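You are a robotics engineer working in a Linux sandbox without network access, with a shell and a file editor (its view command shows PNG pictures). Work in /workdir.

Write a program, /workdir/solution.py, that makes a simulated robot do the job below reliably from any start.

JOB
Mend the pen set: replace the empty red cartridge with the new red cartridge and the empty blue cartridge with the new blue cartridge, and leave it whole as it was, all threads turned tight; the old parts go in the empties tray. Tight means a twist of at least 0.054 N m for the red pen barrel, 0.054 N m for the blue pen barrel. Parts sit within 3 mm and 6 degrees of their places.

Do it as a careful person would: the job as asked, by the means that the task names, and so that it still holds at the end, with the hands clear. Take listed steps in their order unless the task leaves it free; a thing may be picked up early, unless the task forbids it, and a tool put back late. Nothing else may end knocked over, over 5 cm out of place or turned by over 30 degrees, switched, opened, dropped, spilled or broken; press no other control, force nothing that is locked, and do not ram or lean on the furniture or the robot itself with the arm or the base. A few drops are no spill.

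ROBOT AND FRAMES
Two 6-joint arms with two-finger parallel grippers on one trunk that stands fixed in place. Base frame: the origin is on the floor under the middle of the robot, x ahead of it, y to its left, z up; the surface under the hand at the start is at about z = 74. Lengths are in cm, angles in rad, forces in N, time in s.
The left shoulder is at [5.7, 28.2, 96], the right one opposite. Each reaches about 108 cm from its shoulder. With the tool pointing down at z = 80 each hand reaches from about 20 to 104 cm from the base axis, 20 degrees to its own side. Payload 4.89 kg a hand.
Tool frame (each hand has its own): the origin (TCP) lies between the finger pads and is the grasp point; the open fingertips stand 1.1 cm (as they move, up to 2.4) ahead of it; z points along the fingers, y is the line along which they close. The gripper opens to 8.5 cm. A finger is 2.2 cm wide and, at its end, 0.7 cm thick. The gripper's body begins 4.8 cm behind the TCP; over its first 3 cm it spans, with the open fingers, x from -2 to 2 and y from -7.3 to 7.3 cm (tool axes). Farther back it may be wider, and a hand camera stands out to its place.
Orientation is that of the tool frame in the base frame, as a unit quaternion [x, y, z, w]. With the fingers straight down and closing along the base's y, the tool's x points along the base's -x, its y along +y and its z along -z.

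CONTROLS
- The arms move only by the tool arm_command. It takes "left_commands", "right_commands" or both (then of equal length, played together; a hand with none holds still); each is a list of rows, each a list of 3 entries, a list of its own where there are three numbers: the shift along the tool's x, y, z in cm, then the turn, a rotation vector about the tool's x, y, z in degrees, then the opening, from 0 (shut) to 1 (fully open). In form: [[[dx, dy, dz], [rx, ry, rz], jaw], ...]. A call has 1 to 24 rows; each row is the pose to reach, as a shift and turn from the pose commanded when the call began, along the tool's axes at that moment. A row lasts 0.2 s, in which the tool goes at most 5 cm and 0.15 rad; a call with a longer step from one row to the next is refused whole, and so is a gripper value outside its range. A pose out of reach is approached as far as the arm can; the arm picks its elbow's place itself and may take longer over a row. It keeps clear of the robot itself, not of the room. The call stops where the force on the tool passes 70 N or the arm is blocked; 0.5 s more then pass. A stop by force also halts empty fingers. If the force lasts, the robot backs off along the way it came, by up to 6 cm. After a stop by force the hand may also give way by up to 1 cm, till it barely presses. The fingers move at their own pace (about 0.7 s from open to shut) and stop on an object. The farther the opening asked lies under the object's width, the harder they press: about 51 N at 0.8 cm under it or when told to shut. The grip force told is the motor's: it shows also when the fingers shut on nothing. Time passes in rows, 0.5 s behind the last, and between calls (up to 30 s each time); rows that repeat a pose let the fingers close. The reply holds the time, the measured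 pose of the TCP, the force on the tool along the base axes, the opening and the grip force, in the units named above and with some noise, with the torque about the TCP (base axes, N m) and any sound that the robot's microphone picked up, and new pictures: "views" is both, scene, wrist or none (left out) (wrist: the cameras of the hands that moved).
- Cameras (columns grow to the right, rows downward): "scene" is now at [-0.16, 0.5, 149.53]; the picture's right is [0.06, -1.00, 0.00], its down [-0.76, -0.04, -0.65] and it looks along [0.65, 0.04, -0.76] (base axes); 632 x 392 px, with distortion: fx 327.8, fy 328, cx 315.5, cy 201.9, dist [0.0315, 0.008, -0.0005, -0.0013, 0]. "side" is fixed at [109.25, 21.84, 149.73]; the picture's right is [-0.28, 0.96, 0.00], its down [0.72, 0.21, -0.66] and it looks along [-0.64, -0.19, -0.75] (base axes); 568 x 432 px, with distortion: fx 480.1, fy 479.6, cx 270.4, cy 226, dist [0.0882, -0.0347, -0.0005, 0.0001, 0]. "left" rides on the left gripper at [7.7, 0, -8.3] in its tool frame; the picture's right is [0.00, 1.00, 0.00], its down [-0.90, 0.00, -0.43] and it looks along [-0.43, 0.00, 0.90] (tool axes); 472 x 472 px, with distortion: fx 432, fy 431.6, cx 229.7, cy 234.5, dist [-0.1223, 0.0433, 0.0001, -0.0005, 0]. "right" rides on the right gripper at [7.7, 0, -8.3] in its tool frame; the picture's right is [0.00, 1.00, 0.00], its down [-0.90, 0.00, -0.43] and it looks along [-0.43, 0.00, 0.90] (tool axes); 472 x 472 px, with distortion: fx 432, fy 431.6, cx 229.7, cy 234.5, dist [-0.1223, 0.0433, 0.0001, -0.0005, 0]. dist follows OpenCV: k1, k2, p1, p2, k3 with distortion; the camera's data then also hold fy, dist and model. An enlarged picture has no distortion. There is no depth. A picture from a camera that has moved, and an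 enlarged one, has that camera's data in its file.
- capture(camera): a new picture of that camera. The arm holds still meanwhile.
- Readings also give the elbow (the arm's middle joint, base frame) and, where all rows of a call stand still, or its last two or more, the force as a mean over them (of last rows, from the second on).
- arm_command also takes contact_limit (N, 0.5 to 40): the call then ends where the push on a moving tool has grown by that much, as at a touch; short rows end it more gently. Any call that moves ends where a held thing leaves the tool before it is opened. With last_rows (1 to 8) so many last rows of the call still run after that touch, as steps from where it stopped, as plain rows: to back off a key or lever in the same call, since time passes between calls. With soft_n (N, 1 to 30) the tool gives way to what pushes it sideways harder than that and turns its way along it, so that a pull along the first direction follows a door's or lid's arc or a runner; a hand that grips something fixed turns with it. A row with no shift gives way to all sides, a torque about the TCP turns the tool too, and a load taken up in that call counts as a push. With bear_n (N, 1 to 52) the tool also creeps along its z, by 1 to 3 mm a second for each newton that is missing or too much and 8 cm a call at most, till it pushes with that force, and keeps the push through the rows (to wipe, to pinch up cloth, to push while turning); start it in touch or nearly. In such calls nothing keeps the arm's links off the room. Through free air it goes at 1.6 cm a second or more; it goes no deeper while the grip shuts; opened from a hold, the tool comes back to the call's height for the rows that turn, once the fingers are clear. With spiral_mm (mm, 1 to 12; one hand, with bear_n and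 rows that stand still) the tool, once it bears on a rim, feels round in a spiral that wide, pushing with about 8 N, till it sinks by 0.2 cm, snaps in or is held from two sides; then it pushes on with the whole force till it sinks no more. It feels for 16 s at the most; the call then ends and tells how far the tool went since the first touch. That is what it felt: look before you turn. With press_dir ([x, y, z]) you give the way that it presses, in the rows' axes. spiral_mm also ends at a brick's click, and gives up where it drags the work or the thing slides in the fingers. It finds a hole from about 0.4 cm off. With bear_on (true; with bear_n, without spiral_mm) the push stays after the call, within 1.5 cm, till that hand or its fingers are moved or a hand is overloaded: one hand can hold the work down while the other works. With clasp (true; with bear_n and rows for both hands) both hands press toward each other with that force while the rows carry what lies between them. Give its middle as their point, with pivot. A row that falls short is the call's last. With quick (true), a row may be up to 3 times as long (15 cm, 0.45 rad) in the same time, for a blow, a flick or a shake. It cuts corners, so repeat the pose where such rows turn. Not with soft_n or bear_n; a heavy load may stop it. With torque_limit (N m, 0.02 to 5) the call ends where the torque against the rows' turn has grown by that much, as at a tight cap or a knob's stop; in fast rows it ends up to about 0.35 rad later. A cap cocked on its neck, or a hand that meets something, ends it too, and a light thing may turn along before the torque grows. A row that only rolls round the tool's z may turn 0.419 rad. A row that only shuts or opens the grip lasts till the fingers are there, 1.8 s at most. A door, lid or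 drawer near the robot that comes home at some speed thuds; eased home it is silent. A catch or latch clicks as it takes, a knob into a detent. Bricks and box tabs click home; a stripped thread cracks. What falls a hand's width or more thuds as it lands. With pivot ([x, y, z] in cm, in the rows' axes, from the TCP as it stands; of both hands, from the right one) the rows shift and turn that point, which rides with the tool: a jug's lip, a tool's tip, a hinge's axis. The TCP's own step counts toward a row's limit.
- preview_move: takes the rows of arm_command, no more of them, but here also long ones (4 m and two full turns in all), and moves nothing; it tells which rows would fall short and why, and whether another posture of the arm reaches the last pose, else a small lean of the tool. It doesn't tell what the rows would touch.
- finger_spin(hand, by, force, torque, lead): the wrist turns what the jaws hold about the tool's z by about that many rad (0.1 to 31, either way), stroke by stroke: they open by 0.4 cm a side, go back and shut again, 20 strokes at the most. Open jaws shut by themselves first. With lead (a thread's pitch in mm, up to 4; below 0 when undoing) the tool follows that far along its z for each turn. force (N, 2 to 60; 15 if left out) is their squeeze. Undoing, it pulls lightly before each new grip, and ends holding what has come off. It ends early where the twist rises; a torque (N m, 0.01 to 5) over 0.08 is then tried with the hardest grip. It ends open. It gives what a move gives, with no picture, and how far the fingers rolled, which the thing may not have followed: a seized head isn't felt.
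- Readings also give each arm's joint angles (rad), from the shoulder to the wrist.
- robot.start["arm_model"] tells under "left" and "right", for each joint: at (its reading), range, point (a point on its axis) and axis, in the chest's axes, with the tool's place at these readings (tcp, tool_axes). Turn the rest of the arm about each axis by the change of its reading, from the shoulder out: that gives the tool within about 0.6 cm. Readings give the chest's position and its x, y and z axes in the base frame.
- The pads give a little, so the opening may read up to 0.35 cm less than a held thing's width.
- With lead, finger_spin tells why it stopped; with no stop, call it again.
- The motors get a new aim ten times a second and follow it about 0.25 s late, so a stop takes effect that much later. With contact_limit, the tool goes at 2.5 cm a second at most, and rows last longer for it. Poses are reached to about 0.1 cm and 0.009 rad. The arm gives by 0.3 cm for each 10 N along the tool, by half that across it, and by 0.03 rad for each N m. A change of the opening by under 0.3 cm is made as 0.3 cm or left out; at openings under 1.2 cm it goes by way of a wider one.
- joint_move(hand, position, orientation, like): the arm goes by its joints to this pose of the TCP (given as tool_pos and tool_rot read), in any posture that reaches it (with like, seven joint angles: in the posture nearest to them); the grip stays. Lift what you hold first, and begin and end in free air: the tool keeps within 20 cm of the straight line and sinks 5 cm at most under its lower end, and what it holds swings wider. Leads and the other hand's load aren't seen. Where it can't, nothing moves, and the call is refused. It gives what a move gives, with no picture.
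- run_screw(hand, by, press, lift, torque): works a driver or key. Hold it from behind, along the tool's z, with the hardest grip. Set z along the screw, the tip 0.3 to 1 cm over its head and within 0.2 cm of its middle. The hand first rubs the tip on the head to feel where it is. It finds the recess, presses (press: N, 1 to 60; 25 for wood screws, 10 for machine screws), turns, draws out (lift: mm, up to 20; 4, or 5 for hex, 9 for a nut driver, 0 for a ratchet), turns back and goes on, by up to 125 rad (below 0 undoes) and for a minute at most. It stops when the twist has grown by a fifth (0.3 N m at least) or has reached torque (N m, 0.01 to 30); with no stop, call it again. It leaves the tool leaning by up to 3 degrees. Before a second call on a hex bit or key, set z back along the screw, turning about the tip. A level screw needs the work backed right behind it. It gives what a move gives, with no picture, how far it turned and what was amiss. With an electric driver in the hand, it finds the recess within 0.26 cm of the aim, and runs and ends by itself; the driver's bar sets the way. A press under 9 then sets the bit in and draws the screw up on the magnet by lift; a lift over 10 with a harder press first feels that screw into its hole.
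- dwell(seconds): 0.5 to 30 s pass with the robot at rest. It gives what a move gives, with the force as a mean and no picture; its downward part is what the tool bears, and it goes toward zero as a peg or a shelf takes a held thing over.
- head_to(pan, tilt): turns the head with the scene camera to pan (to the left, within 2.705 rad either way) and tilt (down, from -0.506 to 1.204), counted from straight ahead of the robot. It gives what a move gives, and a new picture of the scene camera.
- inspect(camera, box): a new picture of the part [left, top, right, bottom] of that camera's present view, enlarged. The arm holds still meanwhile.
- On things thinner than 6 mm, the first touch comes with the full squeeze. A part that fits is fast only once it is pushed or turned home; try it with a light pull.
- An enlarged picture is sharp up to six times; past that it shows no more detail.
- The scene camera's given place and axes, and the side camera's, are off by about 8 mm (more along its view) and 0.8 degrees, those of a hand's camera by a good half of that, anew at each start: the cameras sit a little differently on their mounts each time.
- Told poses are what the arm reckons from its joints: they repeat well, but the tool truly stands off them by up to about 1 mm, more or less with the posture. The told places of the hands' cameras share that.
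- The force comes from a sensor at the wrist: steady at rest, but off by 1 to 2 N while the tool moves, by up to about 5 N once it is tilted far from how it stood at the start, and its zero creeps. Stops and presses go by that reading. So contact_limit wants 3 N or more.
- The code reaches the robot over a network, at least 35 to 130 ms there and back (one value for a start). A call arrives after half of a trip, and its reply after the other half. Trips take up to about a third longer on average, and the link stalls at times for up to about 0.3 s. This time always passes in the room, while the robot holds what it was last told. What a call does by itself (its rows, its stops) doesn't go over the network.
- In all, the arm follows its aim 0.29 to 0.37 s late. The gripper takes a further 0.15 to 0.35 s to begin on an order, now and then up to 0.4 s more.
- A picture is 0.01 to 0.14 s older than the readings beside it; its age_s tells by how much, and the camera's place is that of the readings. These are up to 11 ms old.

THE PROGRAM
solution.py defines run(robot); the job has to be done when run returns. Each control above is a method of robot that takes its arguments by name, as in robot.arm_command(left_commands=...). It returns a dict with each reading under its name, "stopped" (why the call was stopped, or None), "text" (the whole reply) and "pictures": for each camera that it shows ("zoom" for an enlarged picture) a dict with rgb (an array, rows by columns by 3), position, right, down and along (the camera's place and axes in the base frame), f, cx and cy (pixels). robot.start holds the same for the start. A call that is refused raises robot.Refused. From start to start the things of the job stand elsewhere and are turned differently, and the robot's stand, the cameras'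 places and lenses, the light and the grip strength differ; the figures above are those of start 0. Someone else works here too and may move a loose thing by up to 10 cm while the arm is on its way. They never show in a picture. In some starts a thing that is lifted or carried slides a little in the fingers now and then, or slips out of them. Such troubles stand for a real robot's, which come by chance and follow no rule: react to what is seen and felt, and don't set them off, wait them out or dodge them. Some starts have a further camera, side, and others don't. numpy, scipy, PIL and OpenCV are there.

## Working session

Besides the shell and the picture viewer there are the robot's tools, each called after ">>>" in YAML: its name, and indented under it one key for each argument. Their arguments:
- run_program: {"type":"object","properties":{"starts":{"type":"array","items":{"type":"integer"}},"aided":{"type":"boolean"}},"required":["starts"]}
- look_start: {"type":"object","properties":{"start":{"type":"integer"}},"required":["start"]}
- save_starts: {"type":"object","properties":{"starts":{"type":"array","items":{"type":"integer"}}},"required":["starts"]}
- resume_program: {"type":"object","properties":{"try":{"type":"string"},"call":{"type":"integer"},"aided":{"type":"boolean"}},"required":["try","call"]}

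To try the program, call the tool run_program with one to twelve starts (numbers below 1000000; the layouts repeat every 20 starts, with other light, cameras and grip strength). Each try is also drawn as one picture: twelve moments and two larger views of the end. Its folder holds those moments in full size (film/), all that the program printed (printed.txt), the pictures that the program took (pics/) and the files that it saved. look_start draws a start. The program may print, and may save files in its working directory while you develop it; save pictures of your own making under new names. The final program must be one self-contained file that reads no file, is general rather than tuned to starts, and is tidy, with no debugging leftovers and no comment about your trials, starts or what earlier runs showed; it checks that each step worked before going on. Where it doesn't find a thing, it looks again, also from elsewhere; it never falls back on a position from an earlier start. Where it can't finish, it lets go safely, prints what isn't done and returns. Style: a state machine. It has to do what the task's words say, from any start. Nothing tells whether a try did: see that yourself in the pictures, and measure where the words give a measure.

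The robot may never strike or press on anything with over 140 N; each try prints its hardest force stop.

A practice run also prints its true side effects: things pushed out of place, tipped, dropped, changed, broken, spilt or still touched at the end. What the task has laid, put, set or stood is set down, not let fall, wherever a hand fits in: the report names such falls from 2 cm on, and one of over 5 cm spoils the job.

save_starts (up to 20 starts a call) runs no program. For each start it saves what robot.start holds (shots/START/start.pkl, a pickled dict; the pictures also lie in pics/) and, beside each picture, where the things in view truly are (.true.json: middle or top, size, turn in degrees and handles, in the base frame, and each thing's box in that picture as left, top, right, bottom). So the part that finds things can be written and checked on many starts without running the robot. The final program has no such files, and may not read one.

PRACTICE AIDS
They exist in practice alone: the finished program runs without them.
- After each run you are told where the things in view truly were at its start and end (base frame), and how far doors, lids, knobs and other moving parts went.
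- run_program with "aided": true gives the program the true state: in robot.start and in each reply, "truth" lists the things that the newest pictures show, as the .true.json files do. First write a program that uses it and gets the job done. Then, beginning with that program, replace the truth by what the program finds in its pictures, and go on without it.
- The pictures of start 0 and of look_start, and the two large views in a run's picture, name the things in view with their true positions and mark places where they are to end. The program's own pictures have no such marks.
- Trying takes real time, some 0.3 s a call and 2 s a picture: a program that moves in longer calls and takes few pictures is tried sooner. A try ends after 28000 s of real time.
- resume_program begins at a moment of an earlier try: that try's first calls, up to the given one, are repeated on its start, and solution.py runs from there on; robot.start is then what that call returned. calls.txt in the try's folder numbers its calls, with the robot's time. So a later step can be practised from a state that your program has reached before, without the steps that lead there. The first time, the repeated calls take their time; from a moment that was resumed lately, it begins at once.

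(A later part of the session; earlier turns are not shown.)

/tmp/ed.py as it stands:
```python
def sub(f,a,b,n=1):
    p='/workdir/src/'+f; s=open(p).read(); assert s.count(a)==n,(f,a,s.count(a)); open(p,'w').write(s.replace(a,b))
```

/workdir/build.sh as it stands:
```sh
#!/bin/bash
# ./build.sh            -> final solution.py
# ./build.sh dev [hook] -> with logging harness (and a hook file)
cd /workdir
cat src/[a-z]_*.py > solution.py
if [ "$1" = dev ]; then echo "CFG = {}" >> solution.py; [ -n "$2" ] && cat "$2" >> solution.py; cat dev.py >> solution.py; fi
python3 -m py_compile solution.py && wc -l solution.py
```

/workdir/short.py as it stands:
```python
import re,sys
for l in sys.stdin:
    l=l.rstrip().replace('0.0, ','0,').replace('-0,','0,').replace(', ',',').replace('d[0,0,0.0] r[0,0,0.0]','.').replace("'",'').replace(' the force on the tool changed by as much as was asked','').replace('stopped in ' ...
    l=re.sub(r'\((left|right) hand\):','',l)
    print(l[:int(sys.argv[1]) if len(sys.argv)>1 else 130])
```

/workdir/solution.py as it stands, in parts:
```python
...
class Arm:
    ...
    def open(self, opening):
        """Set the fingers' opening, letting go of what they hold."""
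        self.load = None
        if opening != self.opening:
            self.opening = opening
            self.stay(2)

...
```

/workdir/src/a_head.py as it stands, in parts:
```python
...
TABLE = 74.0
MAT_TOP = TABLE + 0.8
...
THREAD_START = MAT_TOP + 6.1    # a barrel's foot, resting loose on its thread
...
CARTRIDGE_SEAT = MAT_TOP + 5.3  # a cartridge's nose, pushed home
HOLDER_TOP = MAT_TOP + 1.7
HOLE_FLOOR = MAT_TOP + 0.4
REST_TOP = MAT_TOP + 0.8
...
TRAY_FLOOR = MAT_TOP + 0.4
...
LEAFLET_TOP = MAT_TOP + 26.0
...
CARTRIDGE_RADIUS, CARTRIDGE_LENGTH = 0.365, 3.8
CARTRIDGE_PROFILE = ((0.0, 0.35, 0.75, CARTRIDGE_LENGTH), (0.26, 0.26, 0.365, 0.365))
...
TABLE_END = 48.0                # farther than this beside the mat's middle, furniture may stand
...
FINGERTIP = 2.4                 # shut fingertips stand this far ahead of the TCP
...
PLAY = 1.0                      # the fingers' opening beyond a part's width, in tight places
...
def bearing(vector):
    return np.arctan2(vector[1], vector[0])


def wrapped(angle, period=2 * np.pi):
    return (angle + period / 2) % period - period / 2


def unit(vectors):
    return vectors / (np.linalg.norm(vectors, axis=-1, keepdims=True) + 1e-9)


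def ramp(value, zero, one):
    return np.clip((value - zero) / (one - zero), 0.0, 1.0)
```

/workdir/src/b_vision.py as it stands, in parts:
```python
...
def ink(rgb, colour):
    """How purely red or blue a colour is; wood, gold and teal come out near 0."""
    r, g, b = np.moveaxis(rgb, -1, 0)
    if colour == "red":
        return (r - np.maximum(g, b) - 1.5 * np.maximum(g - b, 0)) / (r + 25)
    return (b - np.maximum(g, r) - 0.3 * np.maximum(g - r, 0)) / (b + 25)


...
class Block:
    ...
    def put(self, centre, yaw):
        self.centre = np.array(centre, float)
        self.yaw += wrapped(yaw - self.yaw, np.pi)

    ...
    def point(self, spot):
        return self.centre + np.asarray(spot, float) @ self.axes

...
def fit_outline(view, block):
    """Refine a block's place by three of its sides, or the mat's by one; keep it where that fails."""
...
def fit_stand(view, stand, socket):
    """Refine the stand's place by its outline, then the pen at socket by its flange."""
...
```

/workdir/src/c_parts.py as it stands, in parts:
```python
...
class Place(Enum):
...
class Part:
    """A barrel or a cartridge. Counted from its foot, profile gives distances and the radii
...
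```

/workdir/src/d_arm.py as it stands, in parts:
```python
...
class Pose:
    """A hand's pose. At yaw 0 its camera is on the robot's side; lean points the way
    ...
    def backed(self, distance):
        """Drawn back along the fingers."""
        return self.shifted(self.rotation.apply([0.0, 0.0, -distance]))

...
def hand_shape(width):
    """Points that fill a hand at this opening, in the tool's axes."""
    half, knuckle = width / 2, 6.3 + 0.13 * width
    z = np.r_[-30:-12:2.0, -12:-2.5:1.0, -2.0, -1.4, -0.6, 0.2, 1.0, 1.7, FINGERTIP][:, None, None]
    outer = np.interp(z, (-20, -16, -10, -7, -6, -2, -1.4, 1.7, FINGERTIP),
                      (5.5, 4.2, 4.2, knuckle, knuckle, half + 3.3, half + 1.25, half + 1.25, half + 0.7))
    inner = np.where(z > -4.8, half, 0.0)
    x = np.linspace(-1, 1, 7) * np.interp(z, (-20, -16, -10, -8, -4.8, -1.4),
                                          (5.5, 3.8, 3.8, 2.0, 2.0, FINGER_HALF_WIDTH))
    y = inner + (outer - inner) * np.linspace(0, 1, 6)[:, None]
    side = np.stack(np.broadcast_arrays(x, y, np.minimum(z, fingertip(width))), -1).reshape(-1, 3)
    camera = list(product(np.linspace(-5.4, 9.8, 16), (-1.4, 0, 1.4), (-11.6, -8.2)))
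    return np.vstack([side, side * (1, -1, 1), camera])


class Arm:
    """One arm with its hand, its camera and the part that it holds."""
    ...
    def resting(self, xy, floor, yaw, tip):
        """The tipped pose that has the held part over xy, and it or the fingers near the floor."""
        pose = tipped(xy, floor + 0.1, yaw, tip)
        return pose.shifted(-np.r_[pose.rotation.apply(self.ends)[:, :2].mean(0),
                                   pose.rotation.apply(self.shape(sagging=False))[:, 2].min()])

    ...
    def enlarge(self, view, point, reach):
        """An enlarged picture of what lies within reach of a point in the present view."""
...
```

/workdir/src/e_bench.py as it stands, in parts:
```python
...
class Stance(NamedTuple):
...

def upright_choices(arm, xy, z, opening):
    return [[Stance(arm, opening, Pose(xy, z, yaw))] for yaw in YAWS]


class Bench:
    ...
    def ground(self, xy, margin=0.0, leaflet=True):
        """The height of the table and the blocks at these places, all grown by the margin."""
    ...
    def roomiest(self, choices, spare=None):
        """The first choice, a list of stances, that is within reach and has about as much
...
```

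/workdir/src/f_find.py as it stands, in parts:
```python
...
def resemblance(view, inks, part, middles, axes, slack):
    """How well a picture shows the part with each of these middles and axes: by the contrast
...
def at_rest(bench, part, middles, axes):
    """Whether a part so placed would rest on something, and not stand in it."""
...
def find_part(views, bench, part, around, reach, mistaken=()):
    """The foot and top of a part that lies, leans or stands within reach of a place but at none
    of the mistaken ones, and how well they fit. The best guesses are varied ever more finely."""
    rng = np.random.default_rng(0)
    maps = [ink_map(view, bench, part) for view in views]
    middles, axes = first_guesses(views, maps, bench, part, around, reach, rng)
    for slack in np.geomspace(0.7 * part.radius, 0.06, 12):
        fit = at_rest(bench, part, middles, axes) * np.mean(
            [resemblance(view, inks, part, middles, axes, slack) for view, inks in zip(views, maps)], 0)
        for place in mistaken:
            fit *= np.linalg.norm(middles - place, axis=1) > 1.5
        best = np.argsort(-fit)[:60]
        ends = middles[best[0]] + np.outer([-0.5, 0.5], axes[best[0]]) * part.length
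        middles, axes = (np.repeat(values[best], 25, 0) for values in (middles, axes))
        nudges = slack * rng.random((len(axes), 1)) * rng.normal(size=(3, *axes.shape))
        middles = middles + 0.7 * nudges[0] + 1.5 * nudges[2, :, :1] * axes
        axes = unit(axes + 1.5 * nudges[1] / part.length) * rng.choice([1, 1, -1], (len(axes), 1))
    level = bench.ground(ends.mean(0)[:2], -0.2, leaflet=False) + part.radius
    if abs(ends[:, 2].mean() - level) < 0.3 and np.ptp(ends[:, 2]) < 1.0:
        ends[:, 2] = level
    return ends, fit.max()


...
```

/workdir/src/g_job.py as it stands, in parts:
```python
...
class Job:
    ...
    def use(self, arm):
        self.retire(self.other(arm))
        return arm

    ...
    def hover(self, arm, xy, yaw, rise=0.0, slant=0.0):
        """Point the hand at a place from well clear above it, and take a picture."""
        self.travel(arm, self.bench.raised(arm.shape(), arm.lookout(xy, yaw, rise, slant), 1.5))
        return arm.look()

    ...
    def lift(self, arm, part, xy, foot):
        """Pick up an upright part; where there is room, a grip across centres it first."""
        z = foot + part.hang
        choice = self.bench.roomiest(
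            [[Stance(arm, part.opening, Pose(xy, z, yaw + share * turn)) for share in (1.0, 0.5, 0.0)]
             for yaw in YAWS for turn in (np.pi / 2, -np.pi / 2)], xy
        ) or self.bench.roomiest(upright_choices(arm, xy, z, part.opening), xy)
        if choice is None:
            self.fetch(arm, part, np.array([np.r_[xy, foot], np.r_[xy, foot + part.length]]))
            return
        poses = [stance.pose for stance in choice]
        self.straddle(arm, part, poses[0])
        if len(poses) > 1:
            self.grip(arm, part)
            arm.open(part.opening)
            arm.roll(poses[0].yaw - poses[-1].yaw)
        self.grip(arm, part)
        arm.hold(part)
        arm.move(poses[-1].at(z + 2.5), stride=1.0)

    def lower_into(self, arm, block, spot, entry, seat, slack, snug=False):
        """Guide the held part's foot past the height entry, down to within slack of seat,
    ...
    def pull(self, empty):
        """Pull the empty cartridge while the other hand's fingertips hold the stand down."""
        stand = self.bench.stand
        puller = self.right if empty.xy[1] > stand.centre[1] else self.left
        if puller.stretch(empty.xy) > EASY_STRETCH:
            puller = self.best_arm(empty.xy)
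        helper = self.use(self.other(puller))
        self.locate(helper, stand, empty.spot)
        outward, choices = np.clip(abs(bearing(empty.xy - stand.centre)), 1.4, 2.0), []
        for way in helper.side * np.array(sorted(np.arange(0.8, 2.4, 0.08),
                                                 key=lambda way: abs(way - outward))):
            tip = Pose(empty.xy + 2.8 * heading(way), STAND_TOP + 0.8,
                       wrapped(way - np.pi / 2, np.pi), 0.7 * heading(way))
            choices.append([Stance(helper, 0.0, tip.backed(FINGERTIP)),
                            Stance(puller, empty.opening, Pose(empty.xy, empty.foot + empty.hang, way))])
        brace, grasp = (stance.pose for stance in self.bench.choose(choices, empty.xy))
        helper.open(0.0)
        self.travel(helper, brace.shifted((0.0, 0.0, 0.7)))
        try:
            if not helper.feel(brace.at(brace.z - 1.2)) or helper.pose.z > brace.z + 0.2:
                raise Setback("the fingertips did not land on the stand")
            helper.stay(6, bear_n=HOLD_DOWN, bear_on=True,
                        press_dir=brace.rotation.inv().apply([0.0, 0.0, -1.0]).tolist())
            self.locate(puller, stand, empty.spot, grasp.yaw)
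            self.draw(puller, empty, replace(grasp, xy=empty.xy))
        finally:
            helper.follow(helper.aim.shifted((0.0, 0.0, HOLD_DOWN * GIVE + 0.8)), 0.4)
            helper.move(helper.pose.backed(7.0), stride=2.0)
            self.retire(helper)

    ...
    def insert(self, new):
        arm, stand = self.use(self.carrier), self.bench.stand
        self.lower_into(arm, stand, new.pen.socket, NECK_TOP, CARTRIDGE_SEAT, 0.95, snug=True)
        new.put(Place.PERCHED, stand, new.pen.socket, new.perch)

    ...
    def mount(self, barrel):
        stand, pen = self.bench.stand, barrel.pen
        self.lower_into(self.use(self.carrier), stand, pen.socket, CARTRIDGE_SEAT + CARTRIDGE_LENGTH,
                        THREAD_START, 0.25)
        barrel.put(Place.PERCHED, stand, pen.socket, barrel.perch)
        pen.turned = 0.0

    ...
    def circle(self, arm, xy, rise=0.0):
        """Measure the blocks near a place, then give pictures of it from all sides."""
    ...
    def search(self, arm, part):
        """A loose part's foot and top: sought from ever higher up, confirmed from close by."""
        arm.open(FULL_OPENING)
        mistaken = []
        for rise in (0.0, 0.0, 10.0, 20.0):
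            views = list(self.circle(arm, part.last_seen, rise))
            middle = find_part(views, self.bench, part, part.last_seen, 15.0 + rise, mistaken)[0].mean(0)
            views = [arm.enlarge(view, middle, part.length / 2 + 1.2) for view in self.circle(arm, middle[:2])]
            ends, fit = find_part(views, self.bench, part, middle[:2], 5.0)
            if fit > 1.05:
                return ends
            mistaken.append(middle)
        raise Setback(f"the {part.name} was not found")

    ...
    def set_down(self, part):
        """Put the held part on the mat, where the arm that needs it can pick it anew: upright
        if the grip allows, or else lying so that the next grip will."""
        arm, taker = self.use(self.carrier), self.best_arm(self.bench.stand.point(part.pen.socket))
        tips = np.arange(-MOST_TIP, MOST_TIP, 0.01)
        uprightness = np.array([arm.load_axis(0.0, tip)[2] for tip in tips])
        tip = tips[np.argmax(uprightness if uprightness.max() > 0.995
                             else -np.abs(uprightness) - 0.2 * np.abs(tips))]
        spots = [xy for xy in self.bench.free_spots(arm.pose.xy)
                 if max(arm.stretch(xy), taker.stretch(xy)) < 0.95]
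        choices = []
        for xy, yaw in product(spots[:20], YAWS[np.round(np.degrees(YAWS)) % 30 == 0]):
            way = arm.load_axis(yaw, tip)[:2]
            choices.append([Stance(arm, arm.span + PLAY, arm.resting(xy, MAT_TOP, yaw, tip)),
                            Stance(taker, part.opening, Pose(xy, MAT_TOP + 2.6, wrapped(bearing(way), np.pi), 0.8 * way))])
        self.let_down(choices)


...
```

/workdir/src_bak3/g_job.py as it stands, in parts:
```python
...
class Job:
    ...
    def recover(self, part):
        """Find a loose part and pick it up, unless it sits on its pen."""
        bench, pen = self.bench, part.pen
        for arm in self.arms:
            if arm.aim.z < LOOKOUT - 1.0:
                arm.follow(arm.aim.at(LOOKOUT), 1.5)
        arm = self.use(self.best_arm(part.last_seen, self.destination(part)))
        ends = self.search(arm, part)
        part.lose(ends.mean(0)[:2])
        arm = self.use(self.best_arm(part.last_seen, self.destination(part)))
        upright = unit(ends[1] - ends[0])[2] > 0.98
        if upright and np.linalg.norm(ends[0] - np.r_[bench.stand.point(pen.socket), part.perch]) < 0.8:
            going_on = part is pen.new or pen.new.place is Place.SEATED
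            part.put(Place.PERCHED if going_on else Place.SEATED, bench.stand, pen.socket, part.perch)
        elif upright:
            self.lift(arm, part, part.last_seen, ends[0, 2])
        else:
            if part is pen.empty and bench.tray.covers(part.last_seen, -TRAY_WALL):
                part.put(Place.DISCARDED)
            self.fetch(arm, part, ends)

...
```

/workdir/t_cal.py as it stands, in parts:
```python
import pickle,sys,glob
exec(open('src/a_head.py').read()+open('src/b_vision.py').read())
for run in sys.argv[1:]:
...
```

```bash
cd /workdir && awk '/== PULL empty red/,/== DISCARD/' runs/027_start126/log.txt | python3 short.py 150; grep -B8 'did not get where' runs/027_start139/log.txt | python3 short.py 170
```

```text
== PULL empty red cartridge (call 106,t 189,real 213)
  #107 t190 L n2 d[-0.01,-0.01,-6.25] r[0,0,0.0]  -> [75.31,25.23,86.18] F[0.2,0.4,-0.1] Tz-0.04 w2.88/0
  #108 t192 L n5 d[8.04,-16.72,-6.6] r[0,0,0.0]  -> [67.34,8.47,92.74] F[0,0.2,-0.2] Tz-0.01 w2.88/0
  #109 capture {camera: left}
   LOC pen stand err [-0.01 -0.07] yaw 0.1
   CHOICE 0/20 open 0.0 at [67.9 12.8 79.7] yaw -0.13 lean [0.09 0.69]
  #110 t193 L n2 .  -> [67.31,8.47,92.76] F[-0.34,0.3,0.03] Tz-0.02 w0.0/40
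  #111 t195 L n7 d[-0.56,4.29,9.16] r[40,3.0,7.0]  -> [67.85,12.75,83.59] F[0,0.6,0.6] Tz0.03 w0.0/40
  #112 t196 L n1 d[0,2.09,2.49] r[0,0,-0.0]  -> [67.85,12.74,80.29] F[0.2,0.5,0.9] Tz0.01 w0.0/40
  #113 t198 L n10 d[0,1.22,1.45] r[0,0,-0.0] {contact_limit: 4.0} -> [67.84,12.77,79.19] F[-0.2,-0.4,2.2] Tz0.04 w0.0/39  STOP row 9 ; the commanded p
  #114 t200 L n6 . {bear_n: 35.0,bear_on: True} -> [67.85,12.82,79.1] F[-6.88,-0.27,28.06] Tz-0.07 w0.0/40
  #115 t204 R n12 d[-11.26,42.24,13.0] r[0,0,-83.0]  -> [67.13,8.47,92.72] F[0,-0.1,0.4] Tz0.01 w8.51/0
  #116 capture {camera: right}
   LOC pen stand err [-0.05 -0.21] yaw 0.1
  #117 t206 R n2 .  -> [67.17,8.44,92.75] F[-0.22,-0.13,0.2] Tz0.01 w2.05/0
  #118 t208 R n2 d[0.14,0.03,5.9] r[0,0,-0.0]  -> [67.06,8.41,86.81] F[0,-0.3,0.5] Tz0.01 w2.05/0
  #119 t209 R n1 d[0.04,-0.22,-0.09] r[0,0,0.0]  -> [67.26,8.28,86.9] F[-0.3,-0.3,-0.1] Tz-0.01 w2.05/0
  #120 t211 R n6 d[0,0,2.8] r[0,0,0.0] {contact_limit: 4.0} -> [67.24,8.29,84.08] F[0.1,-0.2,0.8] Tz0.02 w2.05/0
  #121 t212 R n2 .  -> [67.28,8.28,84.04] F[-0.06,-0.06,0.65] Tz0.02 w0.73/49
  #122 t214 R n3 .  -> [67.29,8.28,84.04] F[0.23,-0.03,0.66] Tz0.01 w0.73/50
  #123 t218 R n18 d[0,0,-1.7] r[0,0,-0.0]  -> [67.23,8.29,85.83] F[-0.3,-0.1,0.0] Tz0.01 w0.73/49 pop
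  #124 t219 R n3 .  -> [67.23,8.29,85.81] F[-0.17,-0.17,-0.07] Tz0.01 w0.73/50
  #125 t221 L n5 d[0,-1.21,-1.4] r[0,0,0.0]  -> [67.83,12.8,79.54] F[0.6,0.8,0.3] Tz-0.03 w0.0/39
  #126 t222 L n4 d[0,0,-7.0] r[0,0,0.0]  -> [68.51,17.23,85.02] F[0.6,0.6,0.1] Tz-0.03 w0.0/40
  #127 t225 L n10 d[15.91,5.85,-32.11] r[-40,-3.0,-7.0]  -> [56.04,44.28,105.84] F[-0.2,0.5,-0.1] Tz-0.01 w0.0/40
== DISCARD empty red cartridge (call 127,t 225,real 276)
  #133 capture {camera: right}
  #134 inspect {camera: right,box: [176,171,275,270]}
   FIND new red cartridge reach 5.0 fit 1.77 mid [ 72.91 -13.67  77.41] slope 90 way 106 (1s) TRUE ([73.1,-13.6,77.4],90,134)
  #135 t258 L n1 d[0.5,0.12,0.0] r[0,0,-0.0]  -> [61.33,30.98,105.87] F[-0.6,0.6,0.0] Tz-0.01 w0.0/35
   CHOICE 248/310 open 1.7 at [ 73.2 -14.6  79.7] yaw 1.85 lean [-0.07  0.24]
  #136 t261 R n2 .  -> [74.39,-16.31,92.82] F[-0.34,-0.78,-0.46] Tz-0.01 w1.72/0
  #137 t262 R n5 d[-2.09,0.21,7.46] r[-2.0,14.0,14.0]  -> [73.3,-14.73,86.1] F[-1.3,-7.0,14.7] Tz-0.09 w1.67/0
  #138 t264 R n1 d[-0.31,0.1,0.7] r[-1.0,0,-0.0]  -> [73.29,-14.68,86.05] F[-0.8,-10.8,28.4] Tz-0.18 w1.67/0
!! Setback the right hand did not get where it should
```

```bash
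cd /workdir && awk '/#196 /,/#232 /' runs/027_start126/log.txt | python3 short.py 150
```

```text
  #196 capture {camera: left}
   LOC pen stand err [ 0.06 -0.01] yaw -0.2
  #197 t342 L n1 d[-0.01,0.01,1.65] r[0,0,-0.0]  -> [67.47,8.53,91.24] F[0.8,1.1,0.8] Tz-0.01 w2.88/0
  #198 t345 L n12 d[0,0,5.85] r[0,0,-0.0] {contact_limit: 4.0} -> [67.5,8.53,85.32] F[-0.3,0.3,0.4] Tz0.0 w2.88/0
  #199 t347 L n7 d[0,0,-0.0] r[0,0,-149.0]  -> [67.51,8.54,85.32] F[0.3,-0.5,0.7] Tz0.01 w2.88/0
  #200 t348 L n2 .  -> [67.5,8.51,85.33] F[-0.2,-0.27,0.44] Tz-0.01 w1.52/24
  #201 t352 L n13 d[0,0,0.08] r[0,0,292.0] {torque_limit: 0.06} -> [67.49,8.54,85.24] F[0.1,0.5,0.2] Tz-0.01 w1.52/23
  #202 t353 L n2 .  -> [67.49,8.54,85.24] F[0.24,0.49,0.05] Tz0.0 w2.84/0
  #203 t356 L n13 d[0,0,-0.0] r[0,0,-292.0]  -> [67.51,8.54,85.26] F[-0.4,0.3,0.4] Tz0.0 w2.84/0
  #204 t358 L n2 .  -> [67.49,8.5,85.27] F[-0.58,0.06,1.19] Tz-0.01 w1.56/24
  #205 t362 L n13 d[0,0,0.08] r[0,0,293.0] {torque_limit: 0.06} -> [67.48,8.53,85.2] F[-0.2,0.6,2.5] Tz-0.01 w1.56/24
  #206 t364 L n2 .  -> [67.46,8.55,85.09] F[0.14,0.5,1.02] Tz-0.01 w2.84/0
  #207 t367 L n13 d[0,0,-0.0] r[0,0,-292.0]  -> [67.49,8.55,85.13] F[0,0.8,0.3] Tz-0.01 w2.84/0
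  #208 t368 L n2 .  -> [67.48,8.52,85.14] F[-0.29,0.33,0.35] Tz-0.03 w1.56/24
  #209 t372 L n13 d[0,0,0.08] r[0,0,292.0] {torque_limit: 0.06} -> [67.47,8.55,85.06] F[-0.1,0.8,0.7] Tz0.0 w1.56/24
  #210 t374 L n2 .  -> [67.47,8.55,85.06] F[-0.02,0.96,0.72] Tz0.0 w2.84/0
  #211 t377 L n13 d[0,0,-0.0] r[0,0,-292.0]  -> [67.5,8.55,85.09] F[0.2,-0.2,0.4] Tz-0.01 w2.84/0
  #212 t379 L n2 .  -> [67.48,8.52,85.1] F[-0.07,0.14,0.11] Tz0.0 w1.56/24
  #213 t382 L n13 d[0,0,0.08] r[0,0,293.0] {torque_limit: 0.06} -> [67.43,8.55,85.05] F[-0.2,0.4,0.4] Tz-0.1 w1.56/24  STOP row 10  the torque grew by
  #214 t382 L n1 d[0,0,0.0] r[0,0,5.0]  -> [67.43,8.56,85.05] F[0.6,0.8,0.4] Tz0.08 w1.56/24
  #215 t383 L n1 d[0,0,0.0] r[0,0,5.0]  -> [67.43,8.56,85.04] F[0.1,0.1,0.7] Tz0.09 w1.56/24
  #216 t384 L n1 d[0,0,0.0] r[0,0,5.0]  -> [67.43,8.56,85.04] F[-0.3,0.7,1.0] Tz0.09 w1.56/24
  #217 t385 L n1 d[0,0,0.0] r[0,0,5.0]  -> [67.43,8.58,85.04] F[-0.1,1.3,0.7] Tz0.07 w1.52/23
  #218 t386 L n1 d[0,0,0.0] r[0,0,5.0]  -> [67.44,8.55,85.04] F[0.6,-0.2,0.7] Tz0.11 w1.52/22
  #219 t387 L n1 d[0,0,0.0] r[0,0,5.0]  -> [67.44,8.55,85.04] F[0.1,0.3,-0.1] Tz0.19 w1.52/23
  #220 t388 L n2 .  -> [67.44,8.55,85.04] F[0,0.4,-0.18] Tz0.0 w2.84/0
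  #221 t390 L n4 d[0,0,-0.0] r[0,0,-81.0]  -> [67.45,8.55,85.06] F[-0.1,1.2,1.0] Tz-0.02 w2.84/0
== UNSCREW blue barrel (call 221,t 390,real 514)
   (before)
   MOVE pen stand by [ 7.5 -2.3]
  #222 t390 L n1 d[0,0,-1.75] r[0,0,0.0]  -> [67.44,8.55,86.78] F[-0.1,0.3,-0.4] Tz-0.02 w2.84/0
  #223 t392 L n4 d[-4.57,-10.12,-6.0] r[0,0,0.0]  -> [72.08,-1.56,92.74] F[0.1,0.6,0.3] Tz-0.03 w2.84/0
  #224 capture {camera: left}
  #225 t393 L n4 d[0,0,-15.0] r[0,0,0.0]  -> [72.1,-1.54,107.76] F[0.2,0.1,0.0] Tz0.0 w2.84/0
  #226 capture {camera: left}
  #227 t395 L n5 d[6.75,-0.22,15.0] r[0,0,0.0]  -> [65.31,-1.84,92.85] F[0.3,0.9,0.7] Tz-0.01 w2.84/0
  #228 capture {camera: left}
   LOC pen stand err [ 0.04 -0.01] yaw 0.0
  #229 t396 L n1 d[0.07,-0.39,1.95] r[0,0,-0.0]  -> [65.27,-2.21,90.84] F[0,0.6,0.3] Tz-0.01 w2.84/0
  #230 t399 L n12 d[0,0,5.85] r[0,0,-0.0] {contact_limit: 4.0} -> [65.28,-2.22,84.98] F[0.6,0.3,1.1] Tz0.0 w2.84/0
  #231 t402 L n9 d[0,0,0.0] r[0,0,193.0]  -> [65.29,-2.21,84.98] F[-0.4,0.4,0.8] Tz0.0 w2.84/0
  #232 t403 L n2 .  -> [65.29,-2.21,84.99] F[-0.12,0.29,0.66] Tz-0.02 w1.56/50
```

```bash
cd /workdir; ./build.sh; awk 'length>100{print FILENAME":"FNR":"length": "$0}' src/*.py | cut -c5-170; python3 -m pyflakes solution.py 2>&1 | head; python3 - <<'EOF'
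import re,collections
s=open('/workdir/solution.py').read()
names=re.findall(r'^\s*(?:def|class)\s+(\w+)',s,re.M)+re.findall(r'\b([A-Z][A-Z_]{2,})\b',s)
for n in sorted(set(names)):
    if len(re.findall(r'\b'+n+r'\b',s))<2: print('single use:',n)
EOF
```

```text
1587 solution.py
b_vision.py:209:102:     """Refine a block's place by three of its sides, or the mat's by one; keep it where that fails."""
b_vision.py:218:107:         fit = least_squares(lambda x: np.r_[effect @ x - offsets, x * (0.02, 0.02, 0.5, 1.5)], np.zeros(4),
c_parts.py:44:108:             Part(f"{kind} {colour} cartridge", self, CARTRIDGE_PROFILE, coloured, 4.0, CARTRIDGE_SEAT + 0.2)
d_arm.py:41:101:         return [Pose(v[:2], v[2], v[3], v[4:]) for v in np.linspace(first, last, int(steps) + 2)[1:]]
d_arm.py:60:106:                       (5.5, 4.2, 4.2, knuckle, knuckle, half + 3.3, half + 1.25, half + 1.25, half + 0.7))
e_bench.py:52:106:             upright += [(self.holder.point(spot), pen.new.radius, HOLE_FLOOR, HOLE_FLOOR + pen.new.length)
e_bench.py:54:107:         return [(np.array([np.r_[xy, foot], np.r_[xy, top]]), radius) for xy, radius, foot, top in upright]
e_bench.py:60:104:         height = np.clip(TABLE + np.where(np.abs(along) > TABLE_END, np.inf, slope), TABLE, LEAFLET_TOP)
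f_find.py:5:115:     shown = ramp(ink(view.image, part.pen.colour), 0.04, 0.2 if part is part.pen.empty else 0.4).astype(np.float32)
f_find.py:74:108:     off_pen = np.min([np.linalg.norm(xy - bench.stand.point(pen.socket), axis=-1) for pen in bench.pens], 0)
f_find.py:75:109:     touching = (z < bench.ground(xy, 0.8, leaflet=False) + part.radius + 0.4).any(1) | (off_pen < 0.6).all(1)
f_find.py:89:104:             [resemblance(view, inks, part, middles, axes, slack) for view, inks in zip(views, maps)], 0)
g_job.py:26:102:         self.arms = self.left, self.right = [Arm(robot, name, readings) for name in ("left", "right")]
g_job.py:197:101:             view = self.hover(arm, expected, np.clip(yaw + turn, YAWS.min(), YAWS.max()), -8.0 * low)
g_job.py:198:102:             found = fit_stand(view, block, spot) if block is bench.stand else fit_outline(view, block)
g_job.py:233:102:             [[Stance(arm, part.opening, Pose(xy, z, yaw + share * turn)) for share in (1.0, 0.5, 0.0)]
g_job.py:319:102:         """Stand the barrel on the peg that is farther from the pens; out of its reach, on the mat."""
g_job.py:344:105:                             Stance(puller, empty.opening, Pose(empty.xy, empty.foot + empty.hang, way))])
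g_job.py:381:103:                 choices.append([Stance(arm, arm.span + PLAY, arm.resting(lane, TRAY_FLOOR, yaw, tip))])
g_job.py:435:101:         self.lower_into(self.use(self.carrier), stand, pen.socket, CARTRIDGE_SEAT + CARTRIDGE_LENGTH,
g_job.py:484:101:         upright, off = unit(ends[1] - ends[0])[2] > 0.98, ends[0, :2] - bench.stand.point(pen.socket)
g_job.py:487:102:             part.put(Place.PERCHED if going_on else Place.SEATED, bench.stand, pen.socket, part.perch)
g_job.py:533:105:             middle = find_part(views, self.bench, part, part.last_seen, 15.0 + rise, mistaken)[0].mean(0)
g_job.py:534:111:             views = [arm.enlarge(view, middle, part.length / 2 + 1.2) for view in self.circle(arm, middle[:2])]
g_job.py:558:101:         out = unit(rise * rise[2]) if abs(rise[2]) > 0.5 * part.length else np.array([0.0, 0.0, 1.0])
g_job.py:575:123:                             Stance(taker, part.opening, Pose(xy, MAT_TOP + 2.6, wrapped(bearing(way), np.pi), 0.8 * way))])
python3.13: No module named pyflakes
single use: CC_STAT_AREA
single use: INTER_LINEAR
```

```bash
cd /workdir && cat > /tmp/e3.py <<'EOF'
import sys; sys.path.insert(0,'/tmp')
from ed import sub
sub('b_vision.py','"""Refine a block\'s place by three of its sides, or the mat\'s by one; keep it where that fails."""','"""Refine a block\'s place by three of its sides, or the mat\'s by one; False if unseen."""')
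sub('b_vision.py','''        fit = least_squares(lambda x: np.r_[effect @ x - offsets, x * (0.02, 0.02, 0.5, 1.5)], np.zeros(4),
                            loss="cauchy", f_scale=window / 5)''','''        fit = least_squares(lambda x: np.r_[effect @ x - offsets, x * (0.02, 0.02, 0.5, 1.5)],
                            np.zeros(4), loss="cauchy", f_scale=window / 5)''')
sub('c_parts.py','''            Part(f"{kind} {colour} cartridge", self, CARTRIDGE_PROFILE, coloured, 4.0, CARTRIDGE_SEAT + 0.2)
''','''            Part(f"{kind} {colour} cartridge", self, CARTRIDGE_PROFILE, coloured, 4.0,
                 CARTRIDGE_SEAT + 0.2)
''')
sub('d_arm.py','''        return [Pose(v[:2], v[2], v[3], v[4:]) for v in np.linspace(first, last, int(steps) + 2)[1:]]
''','''        stops = np.linspace(first, last, int(steps) + 2)[1:]
        return [Pose(stop[:2], stop[2], stop[3], stop[4:]) for stop in stops]
''')
sub('d_arm.py','''    outer = np.interp(z, (-20, -16, -10, -7, -6, -2, -1.4, 1.7, FINGERTIP),
                      (5.5, 4.2, 4.2, knuckle, knuckle, half + 3.3, half + 1.25, half + 1.25, half + 0.7))
''','''    outer = np.interp(z, (-20, -16, -10, -7, -6, -2, -1.4, 1.7, FINGERTIP),
                      np.r_[5.5, 4.2, 4.2, knuckle, knuckle, half + np.r_[3.3, 1.25, 1.25, 0.7]])
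''')
sub('e_bench.py','''            upright += [(self.holder.point(spot), pen.new.radius, HOLE_FLOOR, HOLE_FLOOR + pen.new.length)
                        for spot in self.holes]
        return [(np.array([np.r_[xy, foot], np.r_[xy, top]]), radius) for xy, radius, foot, top in upright]
''','''            upright += [(self.holder.point(spot), pen.new.radius, HOLE_FLOOR,
                         HOLE_FLOOR + pen.new.length) for spot in self.holes]
        return [(upright_ends(xy, foot, top), radius) for xy, radius, foot, top in upright]
''')
sub('e_bench.py','''def upright_choices(''','''def upright_ends(xy, foot, top):
    return np.array([np.r_[xy, foot], np.r_[xy, top]])


def upright_choices(''')
sub('g_job.py','np.array([np.r_[xy, foot], np.r_[xy, foot + part.length]])','upright_ends(xy, foot, foot + part.length)')
sub('e_bench.py','''        height = np.clip(TABLE + np.where(np.abs(along) > TABLE_END, np.inf, slope), TABLE, LEAFLET_TOP)
''','''        rise = np.where(np.abs(along) > TABLE_END, np.inf, slope)
        height = np.clip(TABLE + rise, TABLE, LEAFLET_TOP)
''')
sub('f_find.py','''    shown = ramp(ink(view.image, part.pen.colour), 0.04, 0.2 if part is part.pen.empty else 0.4).astype(np.float32)
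''','''    full = 0.2 if part is part.pen.empty else 0.4
    shown = ramp(ink(view.image, part.pen.colour), 0.04, full).astype(np.float32)
''')
sub('f_find.py','''    off_pen = np.min([np.linalg.norm(xy - bench.stand.point(pen.socket), axis=-1) for pen in bench.pens], 0)
    touching = (z < bench.ground(xy, 0.8, leaflet=False) + part.radius + 0.4).any(1) | (off_pen < 0.6).all(1)
''','''    off_pen = np.min([np.linalg.norm(xy - bench.stand.point(pen.socket), axis=-1)
                      for pen in bench.pens], 0)
    touching = ((z < bench.ground(xy, 0.8, leaflet=False) + part.radius + 0.4).any(1)
                | (off_pen < 0.6).all(1))
''')
sub('f_find.py','''        fit = at_rest(bench, part, middles, axes) * np.mean(
            [resemblance(view, inks, part, middles, axes, slack) for view, inks in zip(views, maps)], 0)
''','''        fit = np.mean([resemblance(view, inks, part, middles, axes, slack)
                       for view, inks in zip(views, maps)], 0) * at_rest(bench, part, middles, axes)
''')
sub('g_job.py','''        self.arms = self.left, self.right = [Arm(robot, name, readings) for name in ("left", "right")]
''','''        self.left, self.right = Arm(robot, "left", readings), Arm(robot, "right", readings)
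        self.arms = (self.left, self.right)
''')
sub('g_job.py','''            view = self.hover(arm, expected, np.clip(yaw + turn, YAWS.min(), YAWS.max()), -8.0 * low)
            found = fit_stand(view, block, spot) if block is bench.stand else fit_outline(view, block)
''','''            turned = np.clip(yaw + turn, YAWS.min(), YAWS.max())
            view = self.hover(arm, expected, turned, -8.0 * low)
            found = (fit_stand(view, block, spot) if block is bench.stand
                     else fit_outline(view, block))
''')
sub('g_job.py','''        choice = self.bench.roomiest(
            [[Stance(arm, part.opening, Pose(xy, z, yaw + share * turn)) for share in (1.0, 0.5, 0.0)]
             for yaw in YAWS for turn in (np.pi / 2, -np.pi / 2)], xy
        ) or self.bench.roomiest(upright_choices(arm, xy, z, part.opening), xy)
''','''        crosswise = [[Stance(arm, part.opening, Pose(xy, z, yaw + share * turn))
                      for share in (1.0, 0.5, 0.0)]
                     for yaw in YAWS for turn in (np.pi / 2, -np.pi / 2)]
        choice = (self.bench.roomiest(crosswise, xy)
                  or self.bench.roomiest(upright_choices(arm, xy, z, part.opening), xy))
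''')
sub('g_job.py','"""Stand the barrel on the peg that is farther from the pens; out of its reach, on the mat."""','"""Stand the barrel on the peg farther from the pens; if that is too far, on the mat."""')
sub('g_job.py','''            choices.append([Stance(helper, 0.0, tip.backed(FINGERTIP)),
                            Stance(puller, empty.opening, Pose(empty.xy, empty.foot + empty.hang, way))])
''','''            grasp = Pose(empty.xy, empty.foot + empty.hang, way)
            choices.append([Stance(helper, 0.0, tip.backed(FINGERTIP)),
                            Stance(puller, empty.opening, grasp)])
''')
sub('g_job.py','''                choices.append([Stance(arm, arm.span + PLAY, arm.resting(lane, TRAY_FLOOR, yaw, tip))])
''','''                pose = arm.resting(lane, TRAY_FLOOR, yaw, tip)
                choices.append([Stance(arm, arm.span + PLAY, pose)])
''')
sub('g_job.py','''        stand, pen = self.bench.stand, barrel.pen
        self.lower_into(self.use(self.carrier), stand, pen.socket, CARTRIDGE_SEAT + CARTRIDGE_LENGTH,
                        THREAD_START, 0.25)
''','''        arm, stand, pen = self.use(self.carrier), self.bench.stand, barrel.pen
        self.lower_into(arm, stand, pen.socket, CARTRIDGE_SEAT + pen.new.length, THREAD_START, 0.25)
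''')
sub('g_job.py','''        upright, off = unit(ends[1] - ends[0])[2] > 0.98, ends[0, :2] - bench.stand.point(pen.socket)
        if upright and np.linalg.norm(off) < 0.4 and ends[0, 2] < part.perch + 0.95:
            going_on = part is pen.new or pen.new.place is Place.SEATED
            part.put(Place.PERCHED if going_on else Place.SEATED, bench.stand, pen.socket, part.perch)
''','''        upright = unit(ends[1] - ends[0])[2] > 0.98
        off_pen = np.linalg.norm(ends[0, :2] - bench.stand.point(pen.socket))
        if upright and off_pen < 0.4 and ends[0, 2] < part.perch + 0.95:
            going_on = part is pen.new or pen.new.place is Place.SEATED
            place = Place.PERCHED if going_on else Place.SEATED
            part.put(place, bench.stand, pen.socket, part.perch)
''')
sub('g_job.py','''        mistaken = []
        for rise in (0.0, 0.0, 10.0, 20.0):
            views = list(self.circle(arm, part.last_seen, rise))
            middle = find_part(views, self.bench, part, part.last_seen, 15.0 + rise, mistaken)[0].mean(0)
            views = [arm.enlarge(view, middle, part.length / 2 + 1.2) for view in self.circle(arm, middle[:2])]
''','''        mistaken = []
        for rise in (0.0, 0.0, 10.0, 20.0):
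            views = list(self.circle(arm, part.last_seen, rise))
            ends, _ = find_part(views, self.bench, part, part.last_seen, 15.0 + rise, mistaken)
            middle = ends.mean(0)
            views = [arm.enlarge(view, middle, part.length / 2 + 1.2)
                     for view in self.circle(arm, middle[:2])]
''')
sub('g_job.py','''        out = unit(rise * rise[2]) if abs(rise[2]) > 0.5 * part.length else np.array([0.0, 0.0, 1.0])
''','''        steep = abs(rise[2]) > 0.5 * part.length
        out = unit(rise * rise[2]) if steep else np.array([0.0, 0.0, 1.0])
''')
sub('g_job.py','''            choices.append([Stance(arm, arm.span + PLAY, arm.resting(xy, MAT_TOP, yaw, tip)),
                            Stance(taker, part.opening, Pose(xy, MAT_TOP + 2.6, wrapped(bearing(way), np.pi), 0.8 * way))])
''','''            next_grip = Pose(xy, MAT_TOP + 2.6, wrapped(bearing(way), np.pi), 0.8 * way)
            choices.append([Stance(arm, arm.span + PLAY, arm.resting(xy, MAT_TOP, yaw, tip)),
                            Stance(taker, part.opening, next_grip)])
''')
sub('a_head.py','''HOLE_FLOOR = MAT_TOP''','''HOLE_FLOOR = MAT_TOP''')
EOF
python3 /tmp/e3.py && ./build.sh && awk 'length>100{print FILENAME":"FNR":"length": "$0}' src/*.py; python3 -c "
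import solution as s, numpy as np
print(s.hand_shape(2.0).shape, s.hand_shape(2.0).sum())
import importlib.util,sys
src=''.join(open('src_bak4/'+f).read() for f in ['a_head.py','b_vision.py','c_parts.py','d_arm.py'])
g={'__name__':'solution'}; exec(src,g); print(g['hand_shape'](2.0).sum())
"; grep -n "^# ---\|^class \|^def run" solution.py | head -40; tail -c 200 solution.py | cat -A | tail -4
```

```text
1608 solution.py
(2280, 3) -23565.36
-23565.36
87:class Setback(Exception):
111:# ---------------------------------------------------------------- pictures
113:class View:
202:# ---------------------------------------------------------------- blocks on the mat
205:class Block:
340:# ---------------------------------------------------------------- the pens' flanges
418:# ---------------------------------------------------------------- loose parts
420:class Place(Enum):
430:class Part:
454:class Pen:
478:# ---------------------------------------------------------------- arms
481:class Pose:
548:class Arm:
744:# ---------------------------------------------------------------- what stands where
746:class Stance(NamedTuple):
760:class Bench:
876:# ---------------------------------------------------------------- a part that got away
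1018:# ---------------------------------------------------------------- the job
1020:class Step(Enum):
1037:class Job:
1607:def run(robot):
$
$
def run(robot):$
    Job(robot).run()$
```

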